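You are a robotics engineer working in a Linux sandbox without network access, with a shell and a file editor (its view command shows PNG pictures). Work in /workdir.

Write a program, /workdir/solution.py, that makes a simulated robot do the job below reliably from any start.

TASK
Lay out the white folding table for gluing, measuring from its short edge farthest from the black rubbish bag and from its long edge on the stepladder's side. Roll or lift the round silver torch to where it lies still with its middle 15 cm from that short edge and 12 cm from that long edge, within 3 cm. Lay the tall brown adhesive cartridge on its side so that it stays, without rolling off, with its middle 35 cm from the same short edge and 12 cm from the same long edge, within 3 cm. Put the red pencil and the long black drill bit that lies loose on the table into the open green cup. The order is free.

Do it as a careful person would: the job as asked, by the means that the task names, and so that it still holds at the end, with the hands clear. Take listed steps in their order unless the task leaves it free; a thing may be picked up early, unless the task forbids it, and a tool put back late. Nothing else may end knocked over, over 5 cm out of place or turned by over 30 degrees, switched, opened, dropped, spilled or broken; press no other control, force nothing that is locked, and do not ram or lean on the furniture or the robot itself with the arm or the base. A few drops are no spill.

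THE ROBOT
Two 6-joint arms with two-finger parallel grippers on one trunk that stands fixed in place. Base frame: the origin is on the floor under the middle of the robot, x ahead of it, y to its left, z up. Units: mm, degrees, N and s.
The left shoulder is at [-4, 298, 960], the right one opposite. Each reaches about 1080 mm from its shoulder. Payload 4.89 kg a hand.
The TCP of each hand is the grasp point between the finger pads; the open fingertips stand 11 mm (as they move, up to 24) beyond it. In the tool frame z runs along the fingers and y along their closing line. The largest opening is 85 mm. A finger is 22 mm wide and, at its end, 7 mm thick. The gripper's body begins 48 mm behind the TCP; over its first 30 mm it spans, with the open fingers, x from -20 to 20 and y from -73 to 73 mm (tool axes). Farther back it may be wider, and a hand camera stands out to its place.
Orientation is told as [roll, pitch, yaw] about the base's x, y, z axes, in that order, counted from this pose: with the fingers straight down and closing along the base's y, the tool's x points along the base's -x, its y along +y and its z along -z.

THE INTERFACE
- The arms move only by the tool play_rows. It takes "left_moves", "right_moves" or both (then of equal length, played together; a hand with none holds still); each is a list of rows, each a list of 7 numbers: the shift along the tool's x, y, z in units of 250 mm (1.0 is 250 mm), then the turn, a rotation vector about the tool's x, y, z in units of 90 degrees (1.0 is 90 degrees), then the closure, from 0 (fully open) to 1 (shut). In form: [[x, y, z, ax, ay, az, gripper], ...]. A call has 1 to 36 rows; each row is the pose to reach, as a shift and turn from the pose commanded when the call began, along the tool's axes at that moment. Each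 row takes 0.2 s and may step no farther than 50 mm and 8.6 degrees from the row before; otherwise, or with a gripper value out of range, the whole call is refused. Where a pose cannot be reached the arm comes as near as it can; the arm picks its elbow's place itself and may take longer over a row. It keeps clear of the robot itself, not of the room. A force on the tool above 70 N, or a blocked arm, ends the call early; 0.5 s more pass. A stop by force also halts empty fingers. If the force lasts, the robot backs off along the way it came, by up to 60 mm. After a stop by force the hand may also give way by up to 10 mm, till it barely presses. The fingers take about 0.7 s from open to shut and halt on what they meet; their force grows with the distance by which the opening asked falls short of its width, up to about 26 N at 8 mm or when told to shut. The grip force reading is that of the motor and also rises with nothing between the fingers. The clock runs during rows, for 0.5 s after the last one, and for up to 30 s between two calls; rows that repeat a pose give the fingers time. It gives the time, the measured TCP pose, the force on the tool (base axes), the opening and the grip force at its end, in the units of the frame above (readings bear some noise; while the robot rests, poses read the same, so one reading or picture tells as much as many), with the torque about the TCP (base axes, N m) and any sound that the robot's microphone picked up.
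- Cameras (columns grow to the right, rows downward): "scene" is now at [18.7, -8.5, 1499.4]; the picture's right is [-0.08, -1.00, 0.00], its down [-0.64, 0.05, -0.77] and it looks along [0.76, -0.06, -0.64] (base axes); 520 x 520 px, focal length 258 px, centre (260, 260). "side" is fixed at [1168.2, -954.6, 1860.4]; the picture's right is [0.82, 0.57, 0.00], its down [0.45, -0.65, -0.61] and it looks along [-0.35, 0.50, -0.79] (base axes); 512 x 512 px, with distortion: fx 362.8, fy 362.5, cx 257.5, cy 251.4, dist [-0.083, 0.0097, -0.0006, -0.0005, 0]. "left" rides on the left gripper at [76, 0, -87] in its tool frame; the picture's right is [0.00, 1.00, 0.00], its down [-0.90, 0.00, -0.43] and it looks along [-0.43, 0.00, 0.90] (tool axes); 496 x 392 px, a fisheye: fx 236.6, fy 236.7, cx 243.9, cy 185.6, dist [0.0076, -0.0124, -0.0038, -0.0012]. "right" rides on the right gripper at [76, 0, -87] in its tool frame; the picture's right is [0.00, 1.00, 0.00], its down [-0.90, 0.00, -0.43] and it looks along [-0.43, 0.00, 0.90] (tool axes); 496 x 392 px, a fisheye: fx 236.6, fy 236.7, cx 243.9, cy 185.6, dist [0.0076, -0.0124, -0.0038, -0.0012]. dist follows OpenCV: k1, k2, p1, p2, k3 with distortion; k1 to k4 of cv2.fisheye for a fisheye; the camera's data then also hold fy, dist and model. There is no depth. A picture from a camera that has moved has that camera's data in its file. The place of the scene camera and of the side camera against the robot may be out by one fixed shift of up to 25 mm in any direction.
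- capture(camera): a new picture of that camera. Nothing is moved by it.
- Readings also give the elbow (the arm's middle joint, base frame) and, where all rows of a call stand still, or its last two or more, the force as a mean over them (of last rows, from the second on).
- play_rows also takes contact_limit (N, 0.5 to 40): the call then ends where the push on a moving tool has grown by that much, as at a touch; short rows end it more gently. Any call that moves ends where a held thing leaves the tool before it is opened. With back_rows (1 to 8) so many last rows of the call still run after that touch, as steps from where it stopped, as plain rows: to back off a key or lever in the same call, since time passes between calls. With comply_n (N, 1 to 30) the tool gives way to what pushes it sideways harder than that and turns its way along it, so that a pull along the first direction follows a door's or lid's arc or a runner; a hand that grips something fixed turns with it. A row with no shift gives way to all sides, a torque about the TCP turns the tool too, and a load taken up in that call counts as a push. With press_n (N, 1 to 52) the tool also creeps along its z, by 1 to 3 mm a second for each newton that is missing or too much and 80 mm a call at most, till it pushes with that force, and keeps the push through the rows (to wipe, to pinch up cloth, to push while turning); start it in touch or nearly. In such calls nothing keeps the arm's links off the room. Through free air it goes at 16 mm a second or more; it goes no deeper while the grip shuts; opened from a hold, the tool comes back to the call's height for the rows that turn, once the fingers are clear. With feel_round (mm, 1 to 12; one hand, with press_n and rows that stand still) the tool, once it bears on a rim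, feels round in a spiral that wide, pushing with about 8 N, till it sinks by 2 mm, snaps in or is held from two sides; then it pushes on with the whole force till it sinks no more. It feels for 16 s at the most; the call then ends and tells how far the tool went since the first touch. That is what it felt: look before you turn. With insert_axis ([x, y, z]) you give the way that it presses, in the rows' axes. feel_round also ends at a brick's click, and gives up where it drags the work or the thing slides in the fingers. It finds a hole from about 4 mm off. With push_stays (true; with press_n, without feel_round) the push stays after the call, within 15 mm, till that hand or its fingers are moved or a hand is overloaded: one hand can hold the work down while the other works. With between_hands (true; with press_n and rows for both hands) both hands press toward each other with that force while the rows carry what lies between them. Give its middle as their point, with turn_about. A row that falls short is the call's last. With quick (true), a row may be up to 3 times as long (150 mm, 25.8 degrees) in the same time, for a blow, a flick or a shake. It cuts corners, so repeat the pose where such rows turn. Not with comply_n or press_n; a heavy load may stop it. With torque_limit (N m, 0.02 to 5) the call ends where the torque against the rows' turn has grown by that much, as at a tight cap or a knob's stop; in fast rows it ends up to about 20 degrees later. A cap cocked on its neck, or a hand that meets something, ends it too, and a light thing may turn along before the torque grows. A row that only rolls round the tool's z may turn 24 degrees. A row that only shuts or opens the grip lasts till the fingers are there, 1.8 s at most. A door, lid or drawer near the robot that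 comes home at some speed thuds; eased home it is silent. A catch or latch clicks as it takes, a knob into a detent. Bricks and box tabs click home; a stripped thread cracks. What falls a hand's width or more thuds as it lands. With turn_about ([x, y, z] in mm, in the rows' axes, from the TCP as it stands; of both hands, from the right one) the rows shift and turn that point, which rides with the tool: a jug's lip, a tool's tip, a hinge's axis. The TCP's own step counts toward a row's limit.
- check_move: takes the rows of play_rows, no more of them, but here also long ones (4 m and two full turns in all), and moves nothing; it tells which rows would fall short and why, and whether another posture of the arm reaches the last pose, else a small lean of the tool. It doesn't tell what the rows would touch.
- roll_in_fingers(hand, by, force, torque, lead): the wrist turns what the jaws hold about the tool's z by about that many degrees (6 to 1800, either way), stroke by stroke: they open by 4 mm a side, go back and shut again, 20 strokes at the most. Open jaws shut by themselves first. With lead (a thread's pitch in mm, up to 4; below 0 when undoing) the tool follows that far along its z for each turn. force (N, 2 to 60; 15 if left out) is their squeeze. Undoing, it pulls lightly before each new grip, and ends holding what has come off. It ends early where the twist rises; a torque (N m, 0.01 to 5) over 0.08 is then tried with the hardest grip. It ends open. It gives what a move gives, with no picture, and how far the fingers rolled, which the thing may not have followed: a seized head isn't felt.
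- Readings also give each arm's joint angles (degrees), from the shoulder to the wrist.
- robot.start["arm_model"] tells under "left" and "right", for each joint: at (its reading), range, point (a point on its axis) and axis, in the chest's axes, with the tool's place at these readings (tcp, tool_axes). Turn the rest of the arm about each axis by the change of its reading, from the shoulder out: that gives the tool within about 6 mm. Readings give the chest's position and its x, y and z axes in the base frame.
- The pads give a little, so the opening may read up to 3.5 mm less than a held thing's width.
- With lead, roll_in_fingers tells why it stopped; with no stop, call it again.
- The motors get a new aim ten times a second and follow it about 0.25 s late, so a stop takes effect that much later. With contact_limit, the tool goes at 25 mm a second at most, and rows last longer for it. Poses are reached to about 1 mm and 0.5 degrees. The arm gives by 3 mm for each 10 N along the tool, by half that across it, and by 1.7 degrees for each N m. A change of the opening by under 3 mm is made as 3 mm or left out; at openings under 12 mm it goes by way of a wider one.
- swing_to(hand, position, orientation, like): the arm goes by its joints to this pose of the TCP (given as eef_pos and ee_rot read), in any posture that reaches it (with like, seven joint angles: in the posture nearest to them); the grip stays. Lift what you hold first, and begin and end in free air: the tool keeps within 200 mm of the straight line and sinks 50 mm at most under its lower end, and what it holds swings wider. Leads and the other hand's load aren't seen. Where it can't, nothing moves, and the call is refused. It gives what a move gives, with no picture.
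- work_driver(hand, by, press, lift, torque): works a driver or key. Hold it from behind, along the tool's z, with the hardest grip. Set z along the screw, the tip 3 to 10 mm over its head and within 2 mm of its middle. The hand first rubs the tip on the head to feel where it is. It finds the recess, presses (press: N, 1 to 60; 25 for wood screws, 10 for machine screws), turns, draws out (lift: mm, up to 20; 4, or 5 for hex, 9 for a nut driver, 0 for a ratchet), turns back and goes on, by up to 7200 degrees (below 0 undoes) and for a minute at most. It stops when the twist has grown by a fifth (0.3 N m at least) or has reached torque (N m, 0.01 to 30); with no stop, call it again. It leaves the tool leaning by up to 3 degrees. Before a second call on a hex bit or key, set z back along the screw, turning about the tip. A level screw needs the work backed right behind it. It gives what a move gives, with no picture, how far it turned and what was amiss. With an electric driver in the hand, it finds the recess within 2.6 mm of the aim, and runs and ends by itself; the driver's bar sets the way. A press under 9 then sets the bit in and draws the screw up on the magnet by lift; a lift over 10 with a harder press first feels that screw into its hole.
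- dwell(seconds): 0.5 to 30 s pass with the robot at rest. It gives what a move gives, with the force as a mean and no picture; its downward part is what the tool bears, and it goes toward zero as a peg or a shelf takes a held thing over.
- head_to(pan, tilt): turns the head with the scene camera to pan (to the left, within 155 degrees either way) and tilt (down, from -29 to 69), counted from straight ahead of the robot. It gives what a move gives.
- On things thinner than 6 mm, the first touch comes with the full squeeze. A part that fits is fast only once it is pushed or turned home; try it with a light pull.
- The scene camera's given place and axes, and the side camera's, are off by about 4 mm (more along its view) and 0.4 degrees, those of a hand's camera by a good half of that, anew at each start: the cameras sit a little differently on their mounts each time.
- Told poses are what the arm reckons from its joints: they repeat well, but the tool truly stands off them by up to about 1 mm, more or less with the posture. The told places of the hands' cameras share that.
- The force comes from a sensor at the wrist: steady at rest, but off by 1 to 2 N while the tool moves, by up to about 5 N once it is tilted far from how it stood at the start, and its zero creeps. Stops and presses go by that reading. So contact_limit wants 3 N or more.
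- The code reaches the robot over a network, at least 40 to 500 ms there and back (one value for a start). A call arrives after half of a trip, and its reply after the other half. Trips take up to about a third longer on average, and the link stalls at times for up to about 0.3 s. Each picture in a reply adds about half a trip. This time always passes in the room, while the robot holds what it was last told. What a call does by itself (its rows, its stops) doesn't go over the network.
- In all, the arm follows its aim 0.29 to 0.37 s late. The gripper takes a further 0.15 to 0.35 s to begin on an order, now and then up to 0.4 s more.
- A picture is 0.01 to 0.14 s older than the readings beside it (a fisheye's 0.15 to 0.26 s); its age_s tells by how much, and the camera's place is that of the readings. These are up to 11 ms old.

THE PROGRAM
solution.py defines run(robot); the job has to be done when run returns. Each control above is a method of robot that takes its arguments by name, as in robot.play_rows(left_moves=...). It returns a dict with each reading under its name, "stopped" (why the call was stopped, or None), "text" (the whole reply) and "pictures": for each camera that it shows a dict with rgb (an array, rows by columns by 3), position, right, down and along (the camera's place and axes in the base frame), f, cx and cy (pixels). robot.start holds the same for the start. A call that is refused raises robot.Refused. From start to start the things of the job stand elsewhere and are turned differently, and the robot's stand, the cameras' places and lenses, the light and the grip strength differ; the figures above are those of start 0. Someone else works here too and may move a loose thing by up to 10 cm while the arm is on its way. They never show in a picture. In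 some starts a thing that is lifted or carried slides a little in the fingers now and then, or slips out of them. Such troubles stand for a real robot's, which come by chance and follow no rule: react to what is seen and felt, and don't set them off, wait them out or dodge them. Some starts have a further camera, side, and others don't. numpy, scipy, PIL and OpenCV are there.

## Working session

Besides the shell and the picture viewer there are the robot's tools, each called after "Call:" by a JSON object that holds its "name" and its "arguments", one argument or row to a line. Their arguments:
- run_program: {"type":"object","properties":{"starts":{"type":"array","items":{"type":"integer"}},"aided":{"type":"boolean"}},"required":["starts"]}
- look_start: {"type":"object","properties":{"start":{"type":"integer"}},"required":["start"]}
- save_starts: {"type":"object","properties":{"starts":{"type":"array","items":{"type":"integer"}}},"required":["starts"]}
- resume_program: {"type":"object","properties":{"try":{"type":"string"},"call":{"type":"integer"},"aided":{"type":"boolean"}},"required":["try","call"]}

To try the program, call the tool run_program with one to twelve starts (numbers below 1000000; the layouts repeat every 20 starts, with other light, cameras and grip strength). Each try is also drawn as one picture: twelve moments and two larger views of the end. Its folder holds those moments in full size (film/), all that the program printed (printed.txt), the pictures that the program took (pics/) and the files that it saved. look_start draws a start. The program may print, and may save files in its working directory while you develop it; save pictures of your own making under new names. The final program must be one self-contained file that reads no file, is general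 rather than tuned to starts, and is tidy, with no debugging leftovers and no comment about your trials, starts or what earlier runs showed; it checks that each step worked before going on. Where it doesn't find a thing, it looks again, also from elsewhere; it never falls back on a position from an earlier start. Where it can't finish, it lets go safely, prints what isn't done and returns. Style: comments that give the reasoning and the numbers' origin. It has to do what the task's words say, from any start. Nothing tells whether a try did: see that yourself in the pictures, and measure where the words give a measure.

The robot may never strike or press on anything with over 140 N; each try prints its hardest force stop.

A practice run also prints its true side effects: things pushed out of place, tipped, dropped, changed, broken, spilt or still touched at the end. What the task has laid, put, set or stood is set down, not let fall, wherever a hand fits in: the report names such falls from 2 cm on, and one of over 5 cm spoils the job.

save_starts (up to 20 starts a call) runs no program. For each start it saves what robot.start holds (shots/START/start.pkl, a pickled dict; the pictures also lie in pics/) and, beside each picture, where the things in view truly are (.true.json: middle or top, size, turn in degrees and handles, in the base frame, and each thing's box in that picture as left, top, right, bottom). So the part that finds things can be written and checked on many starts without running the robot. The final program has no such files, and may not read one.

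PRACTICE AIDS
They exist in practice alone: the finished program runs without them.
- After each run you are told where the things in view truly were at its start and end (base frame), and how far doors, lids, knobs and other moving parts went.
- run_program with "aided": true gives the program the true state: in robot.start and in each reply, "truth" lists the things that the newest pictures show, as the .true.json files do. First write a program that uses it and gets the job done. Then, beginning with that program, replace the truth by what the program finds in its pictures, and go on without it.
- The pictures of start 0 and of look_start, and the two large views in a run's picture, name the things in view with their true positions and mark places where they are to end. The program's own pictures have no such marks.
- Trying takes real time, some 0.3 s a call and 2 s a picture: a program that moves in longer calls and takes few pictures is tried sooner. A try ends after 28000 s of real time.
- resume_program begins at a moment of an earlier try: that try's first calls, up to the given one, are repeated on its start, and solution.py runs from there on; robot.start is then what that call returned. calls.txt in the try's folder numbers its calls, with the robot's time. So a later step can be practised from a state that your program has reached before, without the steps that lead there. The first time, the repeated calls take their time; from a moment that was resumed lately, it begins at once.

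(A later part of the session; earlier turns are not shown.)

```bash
                plans.append(Plan(total.min(), arm, grips[g], tools[i], back[i], puts[np.argmin(total)], way.drop, opening))
    for plan in sorted(plans, key=cost_of)[:6]:
        if np.isfinite(plan.cost) and carry_route(scene, thing, plan, plan.tool, (*without, *riders)) is not None:
            return plan
    return None


'''+s[j:]
s+='''def aside_ways(scene, rod):
    """Any grip, even with little room for the fingers, that brings a rod from a tight spot to a roomy one."""
    across, along, yaw = grid(np.arange(40, 300, 20), np.arange(40, TABLE_LENGTH, 20), np.arange(0, 360, 15))
    poses = shift(scene.table.point(across, along, rod.rest)) @ turn(Z, yaw)
    balls = carry_balls(poses, rod.balls)
    room = np.minimum(scene.clearance(balls, (rod,)), 2 * scene.table.inset(balls[..., :3]).min(-1))
    away = np.linalg.norm((poses[:, :3, 3] - rod.pose[:3, 3])[:, :2], axis=1)
    puts = cheapest(poses, np.where(away < 30, np.inf, away / 10 + crowding(room / 2, 8.0)), 120)
    if rod.standing:
        way = cartridge_ways(scene, puts)[0]
    else:
        places = np.linspace(rod.parts[0][0] + 12, rod.parts[0][1] - 12, 7)
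        grips = rod_grips(rod, places, (-40, -20, 0, 20, 40), lambda place, tilt: np.abs(place) / 4 + np.abs(tilt) / 5)
        way = Way(grips, rolled(rod.pose, (0,), 0), puts, 20)
    return [way._replace(spare=5)]


'''
open('src/e_plan.py','w').write(s)
E
cat > src/f_job.py <<'E'
# ---------------------------------------------------------------------------------- the job

class NoRoom(Setback):
    """No clear way was found; nothing is held and nothing has changed on the table."""


class Watch:
    """Moves empty hands about and keeps the scene up to date with their cameras."""
    # Rows of camera places along the table, as (from the long edge, pitch): a first set, and one for a second
    # look. At 400 mm over the table the fingers pass 35 mm over the standing cartridge.
    SWEEPS, EYE_HEIGHT = (((-40, 10), (90, 15)), ((-110, 15), (30, 20))), 400

    def __init__(self, robot):
        self.robot = robot
        self.arms = [Arm(robot, "left"), Arm(robot, "right")]
        self.scene = Scene()
        self.torch, self.cartridge, self.pencil, self.bit, self.cup = self.scene.things.values()
        self.in_cup = set()
        self.cup_home = None
        self.doubts = {}   # things that have to be looked for, with the place to begin at

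    @staticmethod
    def rest_pose(arm):
        """Before the arm's own shoulder and short of the table, which its camera overlooks from there."""
        return view_pose(np.array([360, 1.2 * arm.points[0, 1], TOP + 420]), 15)

    def fly(self, arm, goal, opening=85):
        if gap(arm.pose, goal)[0] < 3 and gap(arm.pose, goal)[1] < 2 and opening == arm.asked:
            return
        route = find_route(self.scene, arm, arm.pose, goal, max(opening, arm.asked))
        if route is None:
            self.scene.mishaps.append(goal)
            raise NoRoom(f"no clear way for the {arm.side} hand")
        arm.asked = opening
        if arm.play(route) or gap(arm.pose, goal)[0] > 5:
            self.scene.mishaps.append(goal)
            raise Setback(f"the {arm.side} hand did not get to where it was sent")

    def travel(self, arm, goal, opening=85):
        """Brings an empty hand to a pose, once the other hand is out of the way."""
        for other in self.arms:
            if other is not arm:
                self.fly(other, self.rest_pose(other))
        self.fly(arm, goal, opening)

    def look(self, arm):
        return View(self.robot.capture(camera=arm.side)["pictures"][arm.side], arm.pose, arm.opening)

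    def stations(self, arm, across, pitch):
        """A row of poses for pictures, 60 mm apart, over the arm's half of the table and a little more."""
        table = self.scene.table
        eyes = table.point(across, np.arange(10, TABLE_LENGTH, 60), self.EYE_HEIGHT)
        outward = (eyes - table.point(across, TABLE_LENGTH / 2))[:, 1] * np.sign(arm.points[0, 1])
        poses = view_pose(eyes[np.argsort(-outward)[:np.sum(outward > -70)]], pitch)
        return poses[arm.solve(poses)[1]]

    def look_from(self, arm, poses):
        self.travel(arm, poses[0])
        views = [self.look(arm)]
        for pose in poses[1:]:
            if arm.line(pose, 35):
                raise Setback(f"the {arm.side} hand was stopped over the table")
            views.append(self.look(arm))
        return views

    def sweep(self, rows):
        """Pictures of the whole table, row by row, in and out again."""
        rows = [(arm, self.stations(arm, *row)[::(-1) ** i]) for arm in self.arms for i, row in enumerate(rows)]
        return [self.look_from(arm, poses) for arm, poses in rows if len(poses)]

    def look_round(self, point):
        """Three pictures of a place: from above it, and aslant from either side."""
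        spots = point + np.array([(-130, -90), (-20, 0), (-130, 90)]) @ self.scene.table.axes[:2]
        offers = []
        for arm in self.arms:
            poses = np.concatenate([self.stations(arm, *row) for row in self.SWEEPS[0]])
            off = np.linalg.norm((apply(poses, CAMERA[None]) - spots)[..., :2], axis=-1)
            # Of two hands that see about as well, the nearer one goes.
            offers.append((off.min(0).sum() + gap(arm.pose, shift(point))[0] / 4, arm, poses[off.argmin(0)]))
        return self.look_from(*min(offers, key=lambda offer: offer[0])[1:])

    def survey(self):
        """Finds the table, the things of the job and the clutter."""
        views = []
        for ahead in (0, 100):   # the hands begin above all that is on the table, and stay there
            for arm in self.arms:
                arm.line(shift(X * ahead) @ self.rest_pose(arm), 35)
                views.append(self.look(arm))
            middle = locate_table(views)
            if middle is not None:
                break
        else:
            raise Setback("the table was not found")
        end = end_away_from_bag(middle, views)
        self.scene.table = Table(middle, end)
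        rows = self.sweep(self.SWEEPS[0])
        views = sum(rows, [])
        # The edges are rounded, so they are measured from straight above, and lastly only the two that count.
        front = [view for view in views if self.scene.table.measure(view.eye)[0] < 0]
        for marks in (table_marks, partial(table_marks, ends=(end,))):
            middle = refine(marks, middle, front)
        self.scene.table = Table(middle, end)
        for thing in self.scene.things.values():
            thing.pose = locate(thing, views, self.scene.table.corners)
        missing = [thing for thing in self.scene.things.values() if thing.pose is None]
        if missing:
            views += sum(self.sweep(self.SWEEPS[1]), [])
        for thing in missing:
            thing.pose = locate(thing, views, self.scene.table.corners, leniency=0.8)
        self.scene.set_clutter(clutter_heights(self.scene, rows))
        self.cup_home = self.cup.pose

    def doubt(self, thing, point=None):
        """Notes that a thing has to be looked for, and with the cup what is in it."""
        if point is None:
            point = (self.cup if thing in self.in_cup else thing).pose[:3, 3]
        for each in (thing, *(self.in_cup if thing is self.cup else ())):
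            self.doubts[each] = point

    def look_again(self):
        """Finds the things that are in doubt, and checks all the others that the same pictures show."""
        found = set()
        while self.doubts:
            point = self.doubts.get(self.cup, next(iter(self.doubts.values())))
            views = self.look_round(point)
            for thing in (self.cup, self.torch, self.cartridge, self.pencil, self.bit):
                if thing in self.doubts:
                    if np.linalg.norm((self.doubts[thing] - point)[:2]) < 60:
                        self.find(thing, views, point)
                        del self.doubts[thing]
                        found.add(thing)
                elif thing.pose is not None and thing not in found | self.in_cup:
                    pose = recheck(thing, views)
                    if pose is None or gap(pose, thing.pose)[0] > 10:
                        self.doubt(thing)

    def find(self, thing, views, point):
        """Looks for a thing in pictures of a place, then over the whole table, then from elsewhere."""
        if self.spot(thing, views, [point - 180, point + 180], 1.0):
            return
        if thing is self.bit and thing in self.in_cup:
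            return   # it was let go inside, it doesn't lie outside, and it is hard to see in the cup's shade
        for rows, leniency in zip(self.SWEEPS, (1.0, 0.8)):
            views = views + sum(self.sweep(rows), [])
            if self.spot(thing, views, self.scene.table.corners, leniency):
                return
        print(f"The {thing.name} is nowhere to be seen.")
        thing.pose = None
        self.in_cup.discard(thing)

    def spot(self, thing, views, corners, leniency):
        """Notes where the views show a thing. Returns whether they do."""
        if thing in (self.pencil, self.bit) and self.cup.pose is not None:
            pose = locate_in_cup(thing, self.cup, views)
            if pose is not None:
                self.in_cup.add(thing)
                thing.pose = pose if thing is self.pencil else None   # the bit lies too deep to be in the way
                return True
        pose = locate(thing, views, corners, leniency)
        if pose is None:
            return False
        if thing is self.cup and thing.pose is not None:
            # Its four sides look alike. If it is far from where it was left, someone else wants it there.
            pose = pose @ turn(Z, 90 * np.round((yaw_of(thing.pose) - yaw_of(pose)) / 90))
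            if gap(pose, thing.pose)[0] > 30:
                self.cup_home = pose @ np.linalg.inv(thing.pose) @ self.cup_home
        thing.pose = pose
        self.in_cup.discard(thing)
        return True

    def glance(self, arm, thing, planned):
        """Checks from close by that a thing is still about where the plan has it. Returns its small offset."""
        pose = recheck(thing, [self.look(arm)])
        if pose is None or gap(pose, planned)[0] > 12 or gap(pose, planned)[1] > 8:
            self.doubt(thing)
            raise Setback(f"the {thing.name} is not where it was")
        return pose @ np.linalg.inv(planned)

    def place_cup(self, pose):
        """Notes the cup at a new place, with what is in it."""
        for stick in self.in_cup:
            if stick.pose is not None:
                stick.pose = pose @ np.linalg.inv(self.cup.pose) @ stick.pose
        self.cup.pose = pose


class Hands(Watch):
    """Picks things up and sets them down."""

    def riders(self, thing):
        return self.in_cup if thing is self.cup else ()

    def plan(self, thing, ways, without=()):
        return plan_handling(self.scene, self.arms, thing, ways, without, self.riders(thing))

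    @staticmethod
    def holds(arm, thing):
        return abs(arm.opening - thing.thickness) < 2 + thing.thickness / 8

    def handle(self, thing, plan, into_cup=False):
        """Picks a thing up, carries it and sets it down. If it can't be set down there, it is put back."""
        if plan is None:
            raise NoRoom(f"no clear way to handle the {thing.name}")
        arm = plan.arm
        self.travel(arm, shift(plan.back) @ plan.tool, plan.opening)
        self.pick_up(thing, plan)
        trail = [arm.pose]
        try:
            route = carry_route(self.scene, thing, plan, arm.pose, self.riders(thing))
            if route is None:
                raise Setback(f"no clear way to carry the {thing.name}")
            trail += list(route)
            if self.carry(thing, plan, arm.play, route):
                raise Setback(f"the {thing.name} met something on its way")
            if into_cup:
                self.stand_in_cup(thing, plan)
            elif self.lower(thing, plan, plan.put @ plan.grip) > 12:
                raise Setback(f"the {thing.name} met something before it was down")
        except Setback:
            if self.holds(arm, thing):
                self.scene.mishaps += [plan.tool, plan.put @ plan.grip]
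                self.put_back(thing, plan, trail)
            raise
        self.let_go(thing, plan, release_opening(thing), Z * max(plan.drop, 70))
        if into_cup:
            thing.pose = None
            self.in_cup.add(thing)
            self.doubt(self.cup)

    def pick_up(self, thing, plan):
        """Goes in by stages, with a look at the thing at each, and closes the fingers on it."""
        arm, tool = plan.arm, plan.tool
        try:
            for share in (0.5, 0.0):
                tool = self.glance(arm, thing, thing.pose) @ plan.tool
                stage = shift(plan.back * share) @ tool
                if arm.line(stage, 15, contact_limit=5) and gap(arm.pose, stage)[0] > 3:
                    raise Setback(f"the fingers met something on the way to the {thing.name}")
            self.glance(arm, thing, thing.pose)
            arm.grip(0)
            if not self.holds(arm, thing):
                arm.grip(plan.opening)
                raise Setback(f"the fingers did not close on the {thing.name}")
        except Setback:
            self.scene.mishaps.append(plan.tool)
            self.doubt(thing)
            arm.line(shift(plan.back) @ tool, 20)
            raise

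    def carry(self, thing, plan, move, *path, **options):
        """Makes a move with a thing in the hand and checks that it is still there. Returns whether it was stopped."""
        stopped = move(*path, **options)
        if not self.holds(plan.arm, thing):
            below = (plan.arm.pose @ np.linalg.inv(plan.grip))[:3, 3] * (1, 1, 0) + Z * TOP
            if thing is self.cup:
                self.place_cup(upright(*below, yaw_of(plan.arm.pose @ np.linalg.inv(plan.grip))))
            else:
                thing.pose = None
            self.doubt(thing, below)
            plan.arm.line(shift(Z * 50) @ plan.arm.pose, 20, contact_limit=5)
            raise Setback(f"the {thing.name} slipped out of the fingers")
        return stopped

    def lower(self, thing, plan, goal, beyond=4):
        """Goes down till the thing bears on something, gently at the end. Returns how far above the goal that was."""
        self.carry(thing, plan, plan.arm.line, shift(Z * 8) @ goal, 15, contact_limit=5)
        self.carry(thing, plan, plan.arm.line, shift(-Z * beyond) @ goal, 2, contact_limit=3)
        return plan.arm.pose[2, 3] - goal[2, 3]

    def stand_in_cup(self, stick, plan):
        arm = plan.arm
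        goal = self.glance(arm, self.cup, self.cup.pose) @ plan.put @ plan.grip
        self.carry(stick, plan, arm.line, shift(Z * plan.drop) @ goal, 15)
        # It may come down on the screws in the cup, or on the other stick, up to 35 mm over the floor.
        if self.lower(stick, plan, goal, beyond=0) > 38:
            raise Setback(f"the {stick.name} met something before it was in the cup")
        self.glance(arm, self.cup, self.cup.pose)

    def put_back(self, thing, plan, trail):
        """Takes a held thing back along the way it came and sets it down where it was."""
        arm = plan.arm
        # Straight up from a failed way down; from anywhere else to the nearest row.
        above = np.linalg.norm((trail[-1] - arm.pose)[:2, 3]) < 15
        row = len(trail) - 1 if above else np.argmin([gap(arm.pose, pose)[0] for pose in trail])
        self.carry(thing, plan, arm.line, trail[row], 15)
        self.carry(thing, plan, arm.play, trail[row:0:-1])
        self.lower(thing, plan, trail[0])
        self.let_go(thing, plan, plan.opening, plan.back)

    def let_go(self, thing, plan, opening, back):
        arm = plan.arm
        pose = arm.pose @ np.linalg.inv(plan.grip)
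        if thing is self.cup:
            self.place_cup(pose)
        else:
            thing.pose = pose
        self.doubt(thing)
        arm.grip(opening)
        arm.line(shift(back) @ arm.pose, 15)


class Job(Hands):
    """Chooses the next step from what has been seen, till nothing is left."""

    def __init__(self, robot):
        super().__init__(robot)
        self.laid = set()     # set down on purpose; what only fell near its goal is laid again
        self.set_aside = []

    def lay(self, rod, plan):
        self.laid.discard(rod)
        self.handle(rod, plan)
        self.laid.add(rod)

    def lay_torch(self, patient):
        self.lay(self.torch, self.plan(self.torch, torch_ways(self.scene)))

    def put_in_cup(self, stick, patient):
        def make_plan(without=()):
            return self.plan(stick, stick_ways(self.scene, stick), without)

        # The bit vanishes in the cup while the pencil stands out, so the bit should go first.
        if patient and stick is self.pencil and self.bit not in self.in_cup:
            raise NoRoom("the pencil can wait")
        plan = make_plan()
        if patient and cost_of(plan) > CROWDED:
            raise NoRoom(f"the {stick.name} can wait")
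        if not self.clear_cup_away(stick, plan, make_plan):
            self.handle(stick, plan, into_cup=True)

    def cartridge_puts(self):
        """Poses for the cartridge that leave the cup a place near its own, with the cost of both."""
        loose = (self.cup, self.cartridge, *self.in_cup)
        poses, costs = cheapest(*usable(self.scene, self.cartridge, *goal_poses(self.scene, self.cartridge), loose, 0.0), 1500)
        balls = carry_balls(poses, self.cartridge.balls)
        best = np.full(len(poses), np.inf)
        for end, end_cost in zip(*cup_end_poses(self.scene, self.cup_home, loose)):
            local = (balls[..., :3] - end[:3, 3]) @ end[:3, :3]
            clear = (self.cup.outside(local) - balls[..., 3]).min(-1)
            best = np.minimum(best, end_cost + crowding(clear, -4.0))
        return poses[np.isfinite(best)], (costs + best)[np.isfinite(best)]

    def lay_cartridge(self, patient):
        def make_plan(without=()):
            poses, costs = self.cartridge_puts()
            if not without:
                balls = carry_balls(shift(Z * np.array([[[0]], [[40]]])) @ poses, self.cartridge.balls)
                clear = (self.cup.distance(balls[..., :3]) - balls[..., 3]).min((0, 2))
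                costs = np.where(costs < costs.min(initial=np.inf) + 40, costs + crowding(clear, 6.0) / 2, np.inf)
            return self.plan(self.cartridge, cartridge_ways(self.scene, (poses, costs)), without)

        plan = make_plan()
        if not self.clear_cup_away(self.cartridge, plan, make_plan):
            self.lay(self.cartridge, plan)

    def clear_cup_away(self, thing, plan, make_plan):
        """Moves the cup aside if that makes a plan enough better to be worth it. Returns whether it did."""
        best, best_cost = None, cost_of(plan) - CROWDED
        free = make_plan((self.cup, *self.in_cup)) if best_cost > 0 else None
        if cost_of(free) >= best_cost:
            return False
        poses, costs = self.cup_parking(thing, free)
        here = self.cup.pose
        for _ in range(6):
            if costs.min(initial=np.inf) / 2 + free.cost >= best_cost:
                break
            pose, cost = poses[np.argmin(costs)], costs.min()
            costs = np.where(np.linalg.norm(poses[:, :3, 3] - pose[:3, 3], axis=1) < 25, np.inf, costs)
            move = self.plan(self.cup, cup_ways(self.scene, (pose[None], np.array([cost]))))
            if cost_of(move) / 2 + free.cost < best_cost:
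                self.place_cup(pose)
                cost = move.cost / 2 + cost_of(make_plan())
                self.place_cup(here)
                if cost < best_cost:
                    best, best_cost = move, cost
        if best is not None:
            self.handle(self.cup, best)
        return best is not None

    def cup_parking(self, thing, plan):
        """Places for the cup that leave room to set the cartridge down, or to pick a stick up."""
        tool = plan.put @ plan.grip if thing is self.cartridge else plan.tool
        tools = shift(Z * np.array([[0], [30], [60]])) @ tool
        swept = np.concatenate([carry_balls(tools, hand_balls(plan.opening)),
                                carry_balls(tools, cargo_of(thing, plan.grip))], 1).reshape(-1, 4)
        poses, distance, angle, footing = cup_poses(self.scene, self.cup_home, 160, (-15, 0, 15), 8.0)
        clear = np.array([(self.cup.distance(swept[:, :3], pose) - swept[:, 3]).min() for pose in poses])
        # Within its allowed shift it need not be brought back afterwards.
        costs = crowding(clear, 6.0) + distance / 5 + angle / 3 + footing + 40 * (distance > CUP_SHIFT)
        return usable(self.scene, self.cup, poses, costs, self.in_cup, 4.0)

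    def lay_aside(self, rod):
        self.handle(rod, self.plan(rod, aside_ways(self.scene, rod)))
        self.set_aside.append(rod)

    def return_cup(self):
        puts = cup_end_poses(self.scene, self.cup_home, (self.cup, *self.in_cup))
        self.handle(self.cup, self.plan(self.cup, cup_ways(self.scene, puts)))

    def is_done(self, thing):
        if thing in (self.pencil, self.bit):
            return thing in self.in_cup
        if thing.pose is None:
            return False
        if thing is self.cup:
            moved, turned = gap(thing.pose, self.cup_home)
            return moved < CUP_SHIFT + 4 and turned < CUP_TURN + 4
        miss = np.linalg.norm(self.scene.table.measure(thing.pose[:3, 3])[:2] - GOALS[thing.name])
        return thing in self.laid and not thing.standing and miss < GOAL_CHECK

    def next_step(self):
        """Does the first step that there is room for. Returns whether there was one.

        Roomy steps come first, since each makes room for the others; then tight ones; then a
        thing that can't be brought to its goal in one grip is laid aside; last the cup goes back.
        """
        steps = {self.torch: self.lay_torch}
        if self.cup.pose is not None:
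            steps.update({stick: partial(self.put_in_cup, stick) for stick in (self.bit, self.pencil)})
            steps[self.cartridge] = self.lay_cartridge
        rods = [rod for rod in steps if rod.pose is not None and not self.is_done(rod)]
        options = [partial(steps[rod], patient) for patient in (True, False) for rod in rods]
        options += [partial(self.lay_aside, rod) for rod in rods if self.set_aside.count(rod) < 2]
        if self.cup.pose is not None and not self.is_done(self.cup):
            options.append(self.return_cup)
        for option in options:
            try:
                option()
                return True
            except NoRoom:
                continue
        return False

    def work(self):
        self.survey()
        checked = False
        for _ in range(30):   # four steps do it, or six with the cup; the rest is for setbacks
            try:
                self.look_again()
                if self.next_step():
                    checked = False
                elif checked:
                    return
                else:   # what was laid earlier may have rolled or been moved since
                    checked = True
                    for thing in (self.torch, self.cartridge, self.cup):
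                        if thing.pose is not None:
                            self.doubt(thing)
            except Setback as trouble:
                checked = False
                print(f"Trying again: {trouble}.")

    def finish(self):
        """Takes the hands away and tells what is left undone."""
        for arm in self.arms:
            try:
                if self.scene.table is not None:
                    self.fly(arm, self.rest_pose(arm))
            except Setback as trouble:
                print(f"At the end: {trouble}.")
        left = [thing.name for thing in self.scene.things.values() if not self.is_done(thing)]
        print(f"Not in place: {', '.join(left)}." if left else "The table is laid out.")


def run(robot):
    job = Job(robot)
    try:
        job.work()
    except Setback as trouble:
        print(f"Giving up: {trouble}.")
    job.finish()
E
python - <<'E'
s=open('/workdir/src/e_plan.py').read()
s=s.replace('''        self.axes = np.array([middle[:3, 0], -end * middle[:3, 1], Z])
''','''        self.axes = np.array([middle[:3, 0], -end * middle[:3, 1], Z])
        self.corners = self.point(*grid((-40, TABLE_WIDTH + 40), (-40, TABLE_LENGTH + 40)))   # with a rim to spare
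''')
open('/workdir/src/e_plan.py','w').write(s)
E
cat > src/z_dev.py <<'E'


# ---- development only
import pickle, time, sys
LOG=[]; TRUTH={}; NAMES={'torch':'torch','adhesive cartridge':'cartridge','carpenter pencil':'pencil','twist drill bit':'bit','green parts cup':'cup'}
STATE={}
class Spy:
    def __init__(s,r): s.r=r; s.start=r.start; s.Refused=r.Refused; s.n=0; s.seen={}; s.note(r.start); s.last=dict(r.start)
    def note(s,r):
        for t in r.get('truth',[]):
            n=NAMES.get(t['name'],t['name']); c=t.get('centre')
            if c is None or n=='folding table': continue
            TRUTH[n]=t
            if n in s.seen and np.linalg.norm(np.subtract(c,s.seen[n]))>4: print('      moved',n,s.seen[n],'->',c,t.get('yaw'),t.get('tilt'))
            if n not in s.seen or np.linalg.norm(np.subtract(c,s.seen[n]))>4: s.seen[n]=c
    def __getattr__(s,name):
        def f(**kw):
            r=getattr(s.r,name)(**kw); s.n+=1
            if name=='play_rows':
                h='left' if 'left_moves' in kw else 'right'; s.last.update(r)
                print(f"   #{s.n} {r['clock']} {h} {len(kw[h+'_moves'])}r",r[h+'_eef_pos'],r[h+'_ee_rot'],'F',r[h+'_wrist_force'],'o',r[h+'_opening'],kw.get('contact_limit',''),('STOP '+str(r['stopped'])[:60]) if r['stopped'] else '','THUD' if 'thud' in r['text'] else '')
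            if name=='capture':
                fr=sys._getframe(2); tag=fr.f_code.co_name
                tag={'look_from':lambda:fr.f_back.f_code.co_name,'glance':lambda:'glance '+fr.f_locals['thing'].name}.get(tag,lambda:tag)()
                print(f"   #{s.n} capture {kw['camera']} pic {len(LOG)} {tag}")
                LOG.append(dict(camera=kw['camera'],picture=r['pictures'][kw['camera']],truth=r.get('truth'),opening=s.last.get(kw['camera']+'_opening'),tag=tag,call=s.n,poses={k:t.pose for k,t in STATE['job'].scene.things.items()}))
            s.note(r); return r
        return f
def _err(thing,p):
    if p is None: return 'None'
    o='at %s yaw %.0f'%(p[:3,3].round(),yaw_of(p)); t=TRUTH.get(thing.name)
    if t:
        c=p[:3,3]+(p[:3,0]*0 if thing.name=='cup' else 0)
        o+=' ERR %.0f %.0f %.0f'%(*(c-t['centre'])[:2],0 if p[2,0]>.99 else wrap(yaw_of(p)-t['yaw'],90))
    return o
_ph,_lo,_re,_ic,_ch=plan_handling,locate,recheck,locate_in_cup,clutter_heights
def plan_handling(scene,arms,thing,ways,without=(),riders=()):
    t=time.process_time(); p=_ph(scene,arms,thing,ways,without,riders)
    if p is None: print('  plan',thing.name,None)
    else: print('  plan',thing.name,p.arm.side,'cost %.0f'%p.cost,'grip',p.grip[:3,3].round(),p.grip[:3,2].round(2),'toolz',p.tool[:3,2].round(2),'put',scene.table.measure(p.put[:3,3]).round(),p.put[:3,0].round(2),'toolz',(p.put@p.grip)[:3,2].round(2),'%.1fs'%(time.process_time()-t))
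    return p
def locate(thing,views,corners,leniency=1.0):
    p=_lo(thing,views,corners,.01); q=0 if p is None else np.sort(agreement(LOOKS[thing.name][0],p[None],views)[0][:,0])[-3:].mean()
    ok=q>LOOKS[thing.name][1]*leniency
    print('  locate',thing.name,len(views),'q %.2f'%q,'' if ok else 'REJECT',_err(thing,p)); return p if ok else None
def recheck(thing,views):
    p=_re(thing,views); a,s=agreement(LOOKS[thing.name][0],(thing.pose if p is None else p)[None],views)
    if s.max()>1/3 or len(views)==1: print('  glance' if len(views)==1 else '  recheck',thing.name,'r %.2f s %.2f'%((a/np.maximum(s,1/3)).max(),s.max()),'d %.0f %.0f'%gap(p,thing.pose) if p is not None else '',_err(thing,p))
    return p
def locate_in_cup(stick,cup,views):
    p=_ic(stick,cup,views); m=pencil_marks if stick.name=='pencil' else sunk_bit_marks
    print('  incup',stick.name,_err(stick,p),'' if p is None else agreement(m,p[None],views)[0][:3,0].round(2)); return p
def clutter_heights(scene,rows):
    H=_ch(scene,rows); STATE['H']=H; STATE['table']=(scene.table.corner,scene.table.axes); STATE['poses']={k:t.pose for k,t in scene.things.items()}
    print('  table',scene.table.corner.round(),'goals',[scene.table.point(*g)[:2].round().tolist() for g in GOALS.values()]); return H
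_ha,_in,_run=Hands.handle,Job.__init__,run
def _handle(s,thing,plan,into_cup=False):
    if plan is not None: print('HANDLE',thing.name,plan.arm.side,'cost %.0f'%plan.cost)
    return _ha(s,thing,plan,into_cup)
def _init(s,r): _in(s,r); STATE['job']=s
Hands.handle,Job.__init__=_handle,_init
def run(robot):
    so=sys.stdout; sys.stdout=open('log.txt','w')
    try: _run(Spy(robot))
    finally:
        sys.stdout.close(); sys.stdout=so; STATE.pop('job',0); pickle.dump(STATE,open('state.pkl','wb')); pickle.dump(LOG,open('log.pkl','wb'))
        print('\n'.join(l[:110] for l in open('log.txt').read().strip().split('\n') if l[0]!=' ' and not l.startswith('HANDLE')))
E
cat > b.sh <<'E'
#!/bin/sh
cd /workdir/src; cat a_head.py b_things.py c_arm.py d_view.py d_find.py e_clutter.py e_plan.py f_job.py > ../solution.py
[ "$1" = final ] || cat z_dev.py >> ../solution.py
cd ..; python -c "import solution"
E
./b.sh; python -m pyflakes solution.py 2>&1 | head
```

```text
/dev/vda        252G  2.9G   79G   4% /
python3.13: No module named pyflakes
```

Call:
{"name": "run_program", "arguments": {
  "starts": [0,10],
  "aided": true
}}

```text
start 0: the program ran to its end; ended at 857 s after 476 calls; force stops 0; side effects: none; picture: runs/013_start0/film.png
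truly, at the start (base frame, mm): torch middle [766.0, 287.0, 902.0], turned 0.0 degrees; folding table top [894.0, -200.0, 880.0], turned -90.0 degrees; adhesive cartridge middle [895.0, -105.0, 1022.0], turned -74.0 degrees; carpenter pencil middle [654.0, -168.0, 883.0], turned 4.0 degrees; green parts cup middle [742.0, -33.0, 935.0], turned -156.0 degrees; twist drill bit middle [625.0, -410.0, 884.0], turned -86.0 degrees; cedar shim middle [710.0, -235.0, 884.0], turned 6.0 degrees; cedar shim middle [715.0, -275.0, 884.0], turned 9.0 degrees; lid middle [880.0, -215.0, 1120.0], turned -115.0 degrees; impact driver middle [730.0, -550.0, 1018.0], turned 10.0 degrees; impact driver trigger middle [763.0, -544.0, 1025.0], slid to -0.0 (shut 0.0, open 8.0); plinth clip pack middle [755.0, -390.0, 896.0], turned 22.0 degrees; impact driver chuck middle [809.0, -536.0, 1071.0], turned to 0.0 degrees (shut 0.0, open 360.0)
truly, at the end (base frame, mm): torch middle [720.0, 265.0, 902.0], turned -1.0 degrees; folding table top [894.0, -200.0, 880.0], turned -90.0 degrees; adhesive cartridge middle [701.0, 56.0, 903.0], turned 60.0 degrees; carpenter pencil middle [741.0, -75.0, 950.0], turned 53.0 degrees; green parts cup middle [742.0, -73.0, 935.0], turned -172.0 degrees; twist drill bit middle [742.0, -73.0, 900.0], turned -127.0 degrees; impact driver middle [730.0, -550.0, 1018.0], turned 10.0 degrees; impact driver chuck middle [809.0, -536.0, 1071.0], turned to 0.0 degrees (shut 0.0, open 360.0); impact driver battery middle [735.0, -549.0, 908.0], turned 10.0 degrees
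truly, parts that move: impact driver trigger slides from 0 (shut) to 8 (open) mm: -0 at the start, -0 to -0 on the way, -0 at the end; impact driver chuck turns from 0 (shut) to 360 (open) degrees: 0 at the start, 0 to 0 on the way, 0 at the end; open hinge carton front flap turns from 0 (shut) to 120 (open) degrees: 62 at the start, 61.8 to 62 on the way, 61.8 at the end; impact driver direction switch slides from 0 (shut) to 7 (open) mm: 0 at the start, 0 to 0 on the way, 0 at the end; organizer left latch turns from 0 (shut) to 60 (open) degrees: 0 at the start, 0 to 0 on the way, 0 at the end; open hinge carton right flap turns from 0 (shut) to 120 (open) degrees: 92 at the start, 92 to 92 on the way, 92 at the end; impact driver battery release catch turns from 0 (shut) to 14 (open) degrees: -0 at the start, -0 to -0 on the way, -0 at the end; organizer right latch turns from 0 (shut) to 60 (open) degrees: 0 at the start, 0 to 0 on the way, 0 at the end
moved cedar shim [710.0, -235.0, 884.0] -> [715.0, -275.0, 884.0] 9.0 0
Trying again: the torch is not where it was.
Trying again: the torch is not where it was.
Trying again: the torch is not where it was.
Trying again: the torch is not where it was.
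Not in place: bit.

start 10: the program ran to its end; ended at 864 s after 446 calls; force stops 0; side effects: none; picture: runs/013_start10/film.png
truly, at the start (base frame, mm): torch middle [701.0, 250.0, 902.0], turned 0.0 degrees; folding table top [844.0, -200.0, 880.0], turned -90.0 degrees; adhesive cartridge middle [820.0, -104.0, 1022.0], turned -165.0 degrees; carpenter pencil middle [693.0, -144.0, 883.0], turned 39.0 degrees; green parts cup middle [653.0, -5.0, 935.0], turned 78.0 degrees; twist drill bit middle [575.0, -410.0, 884.0], turned -86.0 degrees; impact driver middle [680.0, -550.0, 1018.0], turned 10.0 degrees; lid middle [830.0, -215.0, 1120.0], turned -115.0 degrees; cedar shim middle [665.0, -275.0, 884.0], turned 9.0 degrees; cedar shim middle [660.0, -235.0, 884.0], turned 6.0 degrees; impact driver trigger middle [713.0, -544.0, 1025.0], slid to -0.0 (shut 0.0, open 8.0); impact driver chuck middle [759.0, -536.0, 1071.0], turned to 0.0 degrees (shut 0.0, open 360.0); plinth clip pack middle [705.0, -390.0, 896.0], turned 22.0 degrees; organizer left latch middle [807.0, -339.0, 957.0], turned to 0.0 degrees (shut 0.0, open 60.0)
truly, at the end (base frame, mm): torch middle [673.0, 270.0, 902.0], turned -1.0 degrees; folding table top [844.0, -200.0, 880.0], turned -90.0 degrees; adhesive cartridge middle [658.0, 60.0, 904.0], turned -120.0 degrees; carpenter pencil middle [645.0, -28.0, 938.0], turned 103.0 degrees; green parts cup middle [635.0, -21.0, 935.0], turned 66.0 degrees; twist drill bit middle [636.0, -21.0, 900.0], turned -69.0 degrees; impact driver middle [680.0, -550.0, 1018.0], turned 10.0 degrees; impact driver direction switch middle [691.0, -552.0, 1039.0], slid to 0.0 (shut 0.0, open 7.0); impact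 driver trigger middle [713.0, -544.0, 1025.0], slid to -0.0 (shut 0.0, open 8.0); impact driver chuck middle [759.0, -536.0, 1071.0], turned to 0.0 degrees (shut 0.0, open 360.0); impact driver battery middle [685.0, -549.0, 908.0], turned 10.0 degrees; plinth clip pack middle [705.0, -390.0, 896.0], turned 22.0 degrees; impact driver battery release catch middle [744.0, -539.0, 908.0], turned to -0.0 degrees (shut 0.0, open 14.0); organizer right latch middle [802.0, -469.0, 957.0], turned to 0.0 degrees (shut 0.0, open 60.0)
truly, parts that move: impact driver trigger slides from 0 (shut) to 8 (open) mm: -0 at the start, -0 to -0 on the way, -0 at the end; impact driver chuck turns from 0 (shut) to 360 (open) degrees: 0 at the start, 0 to 0 on the way, 0 at the end; organizer left latch turns from 0 (shut) to 60 (open) degrees: 0 at the start, 0 to 0 on the way, 0 at the end; impact driver battery release catch turns from 0 (shut) to 14 (open) degrees: -0 at the start, -0 to -0 on the way, -0 at the end; organizer right latch turns from 0 (shut) to 60 (open) degrees: 0 at the start, 0 to 0 on the way, 0 at the end; open hinge carton front flap turns from 0 (shut) to 120 (open) degrees: 62 at the start, 61.7 to 62 on the way, 61.7 at the end; impact driver direction switch slides from 0 (shut) to 7 (open) mm: 0 at the start, 0 to 0 on the way, 0 at the end; open hinge carton right flap turns from 0 (shut) to 120 (open) degrees: 92 at the start, 92 to 92 on the way, 92 at the end
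moved cedar shim [665.0, -275.0, 884.0] -> [660.0, -235.0, 884.0] 6.0 0
Trying again: the torch is not where it was.
Trying again: the torch is not where it was.
Trying again: the cup is not where it was.
Trying again: the fingers met something on the way to the pencil.
Trying again: the cup is not where it was.
The table is laid out.
```

```bash
cd /workdir; sed -i "s/if c is None or n=='folding table': continue/if c is None or n in('folding table','cedar shim'): continue/" src/z_dev.py; grep -v "^   #\|moved cedar" runs/013_start0/log.txt | cut -c1-125 | grep -v "^  recheck" | head -120
```

```text
      moved hinge pack [860.0, 125.0, 919.0] -> [870.0, 150.0, 893.0] 3.0 0
      moved hinge pack [870.0, 150.0, 893.0] -> [860.0, 125.0, 919.0] 9.0 0
      moved hinge pack [860.0, 125.0, 919.0] -> [870.0, 150.0, 893.0] 3.0 0
      moved hinge pack [870.0, 150.0, 893.0] -> [860.0, 125.0, 919.0] 9.0 0
      moved hinge pack [860.0, 125.0, 919.0] -> [870.0, 150.0, 893.0] 3.0 0
      moved hinge pack [870.0, 150.0, 893.0] -> [840.0, 102.0, 893.0] 1.0 0
      moved hinge pack [840.0, 102.0, 893.0] -> [860.0, 125.0, 919.0] 9.0 0
      moved hinge pack [860.0, 125.0, 919.0] -> [870.0, 150.0, 893.0] 3.0 0
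      moved hinge pack [870.0, 150.0, 893.0] -> [840.0, 102.0, 893.0] 1.0 0
      moved hinge pack [840.0, 102.0, 893.0] -> [860.0, 125.0, 919.0] 9.0 0
      moved hinge pack [860.0, 125.0, 919.0] -> [840.0, 102.0, 893.0] 1.0 0
      moved hinge pack [840.0, 102.0, 893.0] -> [870.0, 150.0, 893.0] 3.0 0
      moved hinge pack [870.0, 150.0, 893.0] -> [860.0, 125.0, 919.0] 9.0 0
      moved hinge pack [860.0, 125.0, 919.0] -> [840.0, 102.0, 893.0] 1.0 0
      moved hinge pack [840.0, 102.0, 893.0] -> [870.0, 150.0, 893.0] 3.0 0
      moved hinge pack [870.0, 150.0, 893.0] -> [860.0, 125.0, 919.0] 9.0 0
      moved hinge pack [860.0, 125.0, 919.0] -> [840.0, 102.0, 893.0] 1.0 0
      moved hinge pack [840.0, 102.0, 893.0] -> [870.0, 150.0, 893.0] 3.0 0
      moved hinge pack [870.0, 150.0, 893.0] -> [860.0, 125.0, 919.0] 9.0 0
      moved hinge pack [860.0, 125.0, 919.0] -> [840.0, 102.0, 893.0] 1.0 0
      moved hinge pack [840.0, 102.0, 893.0] -> [870.0, 150.0, 893.0] 3.0 0
      moved hinge pack [870.0, 150.0, 893.0] -> [860.0, 125.0, 919.0] 9.0 0
      moved hinge pack [860.0, 125.0, 919.0] -> [840.0, 102.0, 893.0] 1.0 0
      moved hinge pack [840.0, 102.0, 893.0] -> [870.0, 150.0, 893.0] 3.0 0
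      moved hinge pack [870.0, 150.0, 893.0] -> [860.0, 125.0, 919.0] 9.0 0
      moved cam fitting [734.0, -54.0, 890.0] -> [762.0, -41.0, 890.0] -160.0 0
      moved hinge pack [860.0, 125.0, 919.0] -> [840.0, 102.0, 893.0] 1.0 0
      moved hinge pack [840.0, 102.0, 893.0] -> [870.0, 150.0, 893.0] 3.0 0
      moved cam fitting [762.0, -41.0, 890.0] -> [734.0, -54.0, 890.0] -159.0 0
      moved cam fitting [734.0, -54.0, 890.0] -> [762.0, -41.0, 890.0] -160.0 0
      moved hinge pack [870.0, 150.0, 893.0] -> [860.0, 125.0, 919.0] 9.0 0
      moved hinge pack [860.0, 125.0, 919.0] -> [840.0, 102.0, 893.0] 1.0 0
      moved hinge pack [840.0, 102.0, 893.0] -> [870.0, 150.0, 893.0] 3.0 0
      moved hinge pack [870.0, 150.0, 893.0] -> [860.0, 125.0, 919.0] 9.0 0
      moved hinge pack [860.0, 125.0, 919.0] -> [840.0, 102.0, 893.0] 1.0 0
      moved hinge pack [840.0, 102.0, 893.0] -> [870.0, 150.0, 893.0] 3.0 0
      moved hinge pack [870.0, 150.0, 893.0] -> [860.0, 125.0, 919.0] 9.0 0
      moved hinge pack [860.0, 125.0, 919.0] -> [840.0, 102.0, 893.0] 1.0 0
      moved cam fitting [762.0, -41.0, 890.0] -> [750.0, -13.0, 890.0] -161.0 0
      moved cam fitting [750.0, -13.0, 890.0] -> [762.0, -41.0, 890.0] -160.0 0
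      moved hinge pack [840.0, 102.0, 893.0] -> [860.0, 125.0, 919.0] 9.0 0
      moved hinge pack [860.0, 125.0, 919.0] -> [840.0, 102.0, 893.0] 1.0 0
      moved cam fitting [762.0, -41.0, 890.0] -> [750.0, -13.0, 890.0] -161.0 0
      moved cam fitting [750.0, -13.0, 890.0] -> [762.0, -41.0, 890.0] -160.0 0
      moved cam fitting [762.0, -41.0, 890.0] -> [750.0, -13.0, 890.0] -161.0 0
      moved cam fitting [750.0, -13.0, 890.0] -> [762.0, -41.0, 890.0] -160.0 0
      moved cam fitting [762.0, -41.0, 890.0] -> [750.0, -13.0, 890.0] -161.0 0
      moved hinge pack [840.0, 102.0, 893.0] -> [860.0, 125.0, 919.0] 9.0 0
      moved hinge pack [860.0, 125.0, 919.0] -> [840.0, 102.0, 893.0] 1.0 0
      moved hinge pack [840.0, 102.0, 893.0] -> [870.0, 150.0, 893.0] 3.0 0
      moved cam fitting [750.0, -13.0, 890.0] -> [762.0, -41.0, 890.0] -160.0 0
      moved cam fitting [762.0, -41.0, 890.0] -> [722.0, -25.0, 890.0] -154.0 0
      moved cam fitting [722.0, -25.0, 890.0] -> [734.0, -54.0, 890.0] -159.0 0
      moved hinge pack [870.0, 150.0, 893.0] -> [860.0, 125.0, 919.0] 9.0 0
      moved hinge pack [860.0, 125.0, 919.0] -> [840.0, 102.0, 893.0] 1.0 0
      moved hinge pack [840.0, 102.0, 893.0] -> [860.0, 125.0, 919.0] 9.0 0
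      moved cam fitting [734.0, -54.0, 890.0] -> [750.0, -13.0, 890.0] -161.0 0
      moved cam fitting [750.0, -13.0, 890.0] -> [722.0, -25.0, 890.0] -154.0 0
      moved hinge pack [860.0, 125.0, 919.0] -> [840.0, 102.0, 893.0] 1.0 0
      moved cam fitting [722.0, -25.0, 890.0] -> [762.0, -41.0, 890.0] -160.0 0
      moved cam fitting [762.0, -41.0, 890.0] -> [734.0, -54.0, 890.0] -159.0 0
      moved hinge pack [840.0, 102.0, 893.0] -> [870.0, 150.0, 893.0] 3.0 0
      moved hinge pack [870.0, 150.0, 893.0] -> [860.0, 125.0, 919.0] 9.0 0
      moved cam fitting [734.0, -54.0, 890.0] -> [750.0, -13.0, 890.0] -161.0 0
      moved cam fitting [750.0, -13.0, 890.0] -> [722.0, -25.0, 890.0] -154.0 0
      moved hinge pack [860.0, 125.0, 919.0] -> [840.0, 102.0, 893.0] 1.0 0
      moved cam fitting [722.0, -25.0, 890.0] -> [762.0, -41.0, 890.0] -160.0 0
      moved cam fitting [762.0, -41.0, 890.0] -> [734.0, -54.0, 890.0] -159.0 0
      moved hinge pack [840.0, 102.0, 893.0] -> [870.0, 150.0, 893.0] 3.0 0
      moved hinge pack [870.0, 150.0, 893.0] -> [860.0, 125.0, 919.0] 9.0 0
      moved hinge pack [860.0, 125.0, 919.0] -> [840.0, 102.0, 893.0] 1.0 0
      moved hinge pack [840.0, 102.0, 893.0] -> [870.0, 150.0, 893.0] 3.0 0
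      moved cam fitting [734.0, -54.0, 890.0] -> [750.0, -13.0, 890.0] -161.0 0
      moved cam fitting [750.0, -13.0, 890.0] -> [722.0, -25.0, 890.0] -154.0 0
      moved cam fitting [722.0, -25.0, 890.0] -> [762.0, -41.0, 890.0] -160.0 0
      moved cam fitting [762.0, -41.0, 890.0] -> [734.0, -54.0, 890.0] -159.0 0
      moved hinge pack [870.0, 150.0, 893.0] -> [860.0, 125.0, 919.0] 9.0 0
      moved hinge pack [860.0, 125.0, 919.0] -> [840.0, 102.0, 893.0] 1.0 0
      moved hinge pack [840.0, 102.0, 893.0] -> [870.0, 150.0, 893.0] 3.0 0
      moved cam fitting [734.0, -54.0, 890.0] -> [762.0, -41.0, 890.0] -160.0 0
      moved cam fitting [762.0, -41.0, 890.0] -> [734.0, -54.0, 890.0] -159.0 0
      moved hinge pack [870.0, 150.0, 893.0] -> [860.0, 125.0, 919.0] 9.0 0
      moved hinge pack [860.0, 125.0, 919.0] -> [840.0, 102.0, 893.0] 1.0 0
      moved hinge pack [840.0, 102.0, 893.0] -> [870.0, 150.0, 893.0] 3.0 0
      moved cam fitting [734.0, -54.0, 890.0] -> [762.0, -41.0, 890.0] -160.0 0
      moved cam fitting [762.0, -41.0, 890.0] -> [734.0, -54.0, 890.0] -159.0 0
      moved hinge pack [870.0, 150.0, 893.0] -> [860.0, 125.0, 919.0] 9.0 0
      moved hinge pack [860.0, 125.0, 919.0] -> [840.0, 102.0, 893.0] 1.0 0
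      moved hinge pack [840.0, 102.0, 893.0] -> [870.0, 150.0, 893.0] 3.0 0
      moved cam fitting [734.0, -54.0, 890.0] -> [762.0, -41.0, 890.0] -160.0 0
      moved cam fitting [762.0, -41.0, 890.0] -> [734.0, -54.0, 890.0] -159.0 0
      moved hinge pack [870.0, 150.0, 893.0] -> [860.0, 125.0, 919.0] 9.0 0
      moved hinge pack [860.0, 125.0, 919.0] -> [870.0, 150.0, 893.0] 3.0 0
      moved hinge pack [870.0, 150.0, 893.0] -> [840.0, 102.0, 893.0] 1.0 0
      moved cam fitting [734.0, -54.0, 890.0] -> [762.0, -41.0, 890.0] -160.0 0
      moved hinge pack [840.0, 102.0, 893.0] -> [860.0, 125.0, 919.0] 9.0 0
      moved hinge pack [860.0, 125.0, 919.0] -> [870.0, 150.0, 893.0] 3.0 0
      moved hinge pack [870.0, 150.0, 893.0] -> [840.0, 102.0, 893.0] 1.0 0
      moved hinge pack [840.0, 102.0, 893.0] -> [860.0, 125.0, 919.0] 9.0 0
      moved hinge pack [860.0, 125.0, 919.0] -> [870.0, 150.0, 893.0] 3.0 0
      moved hinge pack [870.0, 150.0, 893.0] -> [840.0, 102.0, 893.0] 1.0 0
      moved hinge pack [840.0, 102.0, 893.0] -> [860.0, 125.0, 919.0] 9.0 0
      moved hinge pack [860.0, 125.0, 919.0] -> [870.0, 150.0, 893.0] 3.0 0
      moved hinge pack [870.0, 150.0, 893.0] -> [840.0, 102.0, 893.0] 1.0 0
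      moved hinge pack [840.0, 102.0, 893.0] -> [860.0, 125.0, 919.0] 9.0 0
      moved hinge pack [860.0, 125.0, 919.0] -> [870.0, 150.0, 893.0] 3.0 0
      moved hinge pack [870.0, 150.0, 893.0] -> [840.0, 102.0, 893.0] 1.0 0
      moved hinge pack [840.0, 102.0, 893.0] -> [860.0, 125.0, 919.0] 9.0 0
      moved hinge pack [860.0, 125.0, 919.0] -> [870.0, 150.0, 893.0] 3.0 0
      moved hinge pack [870.0, 150.0, 893.0] -> [840.0, 102.0, 893.0] 1.0 0
      moved hinge pack [840.0, 102.0, 893.0] -> [860.0, 125.0, 919.0] 9.0 0
      moved hinge pack [860.0, 125.0, 919.0] -> [870.0, 150.0, 893.0] 3.0 0
      moved hinge pack [870.0, 150.0, 893.0] -> [840.0, 102.0, 893.0] 1.0 0
      moved hinge pack [840.0, 102.0, 893.0] -> [860.0, 125.0, 919.0] 9.0 0
      moved hinge pack [860.0, 125.0, 919.0] -> [870.0, 150.0, 893.0] 3.0 0
      moved hinge pack [870.0, 150.0, 893.0] -> [840.0, 102.0, 893.0] 1.0 0
      moved hinge pack [840.0, 102.0, 893.0] -> [860.0, 125.0, 919.0] 9.0 0
      moved hinge pack [860.0, 125.0, 919.0] -> [840.0, 102.0, 893.0] 1.0 0
      moved cam fitting [762.0, -41.0, 890.0] -> [734.0, -54.0, 890.0] -159.0 0
      moved cam fitting [734.0, -54.0, 890.0] -> [762.0, -41.0, 890.0] -160.0 0
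```

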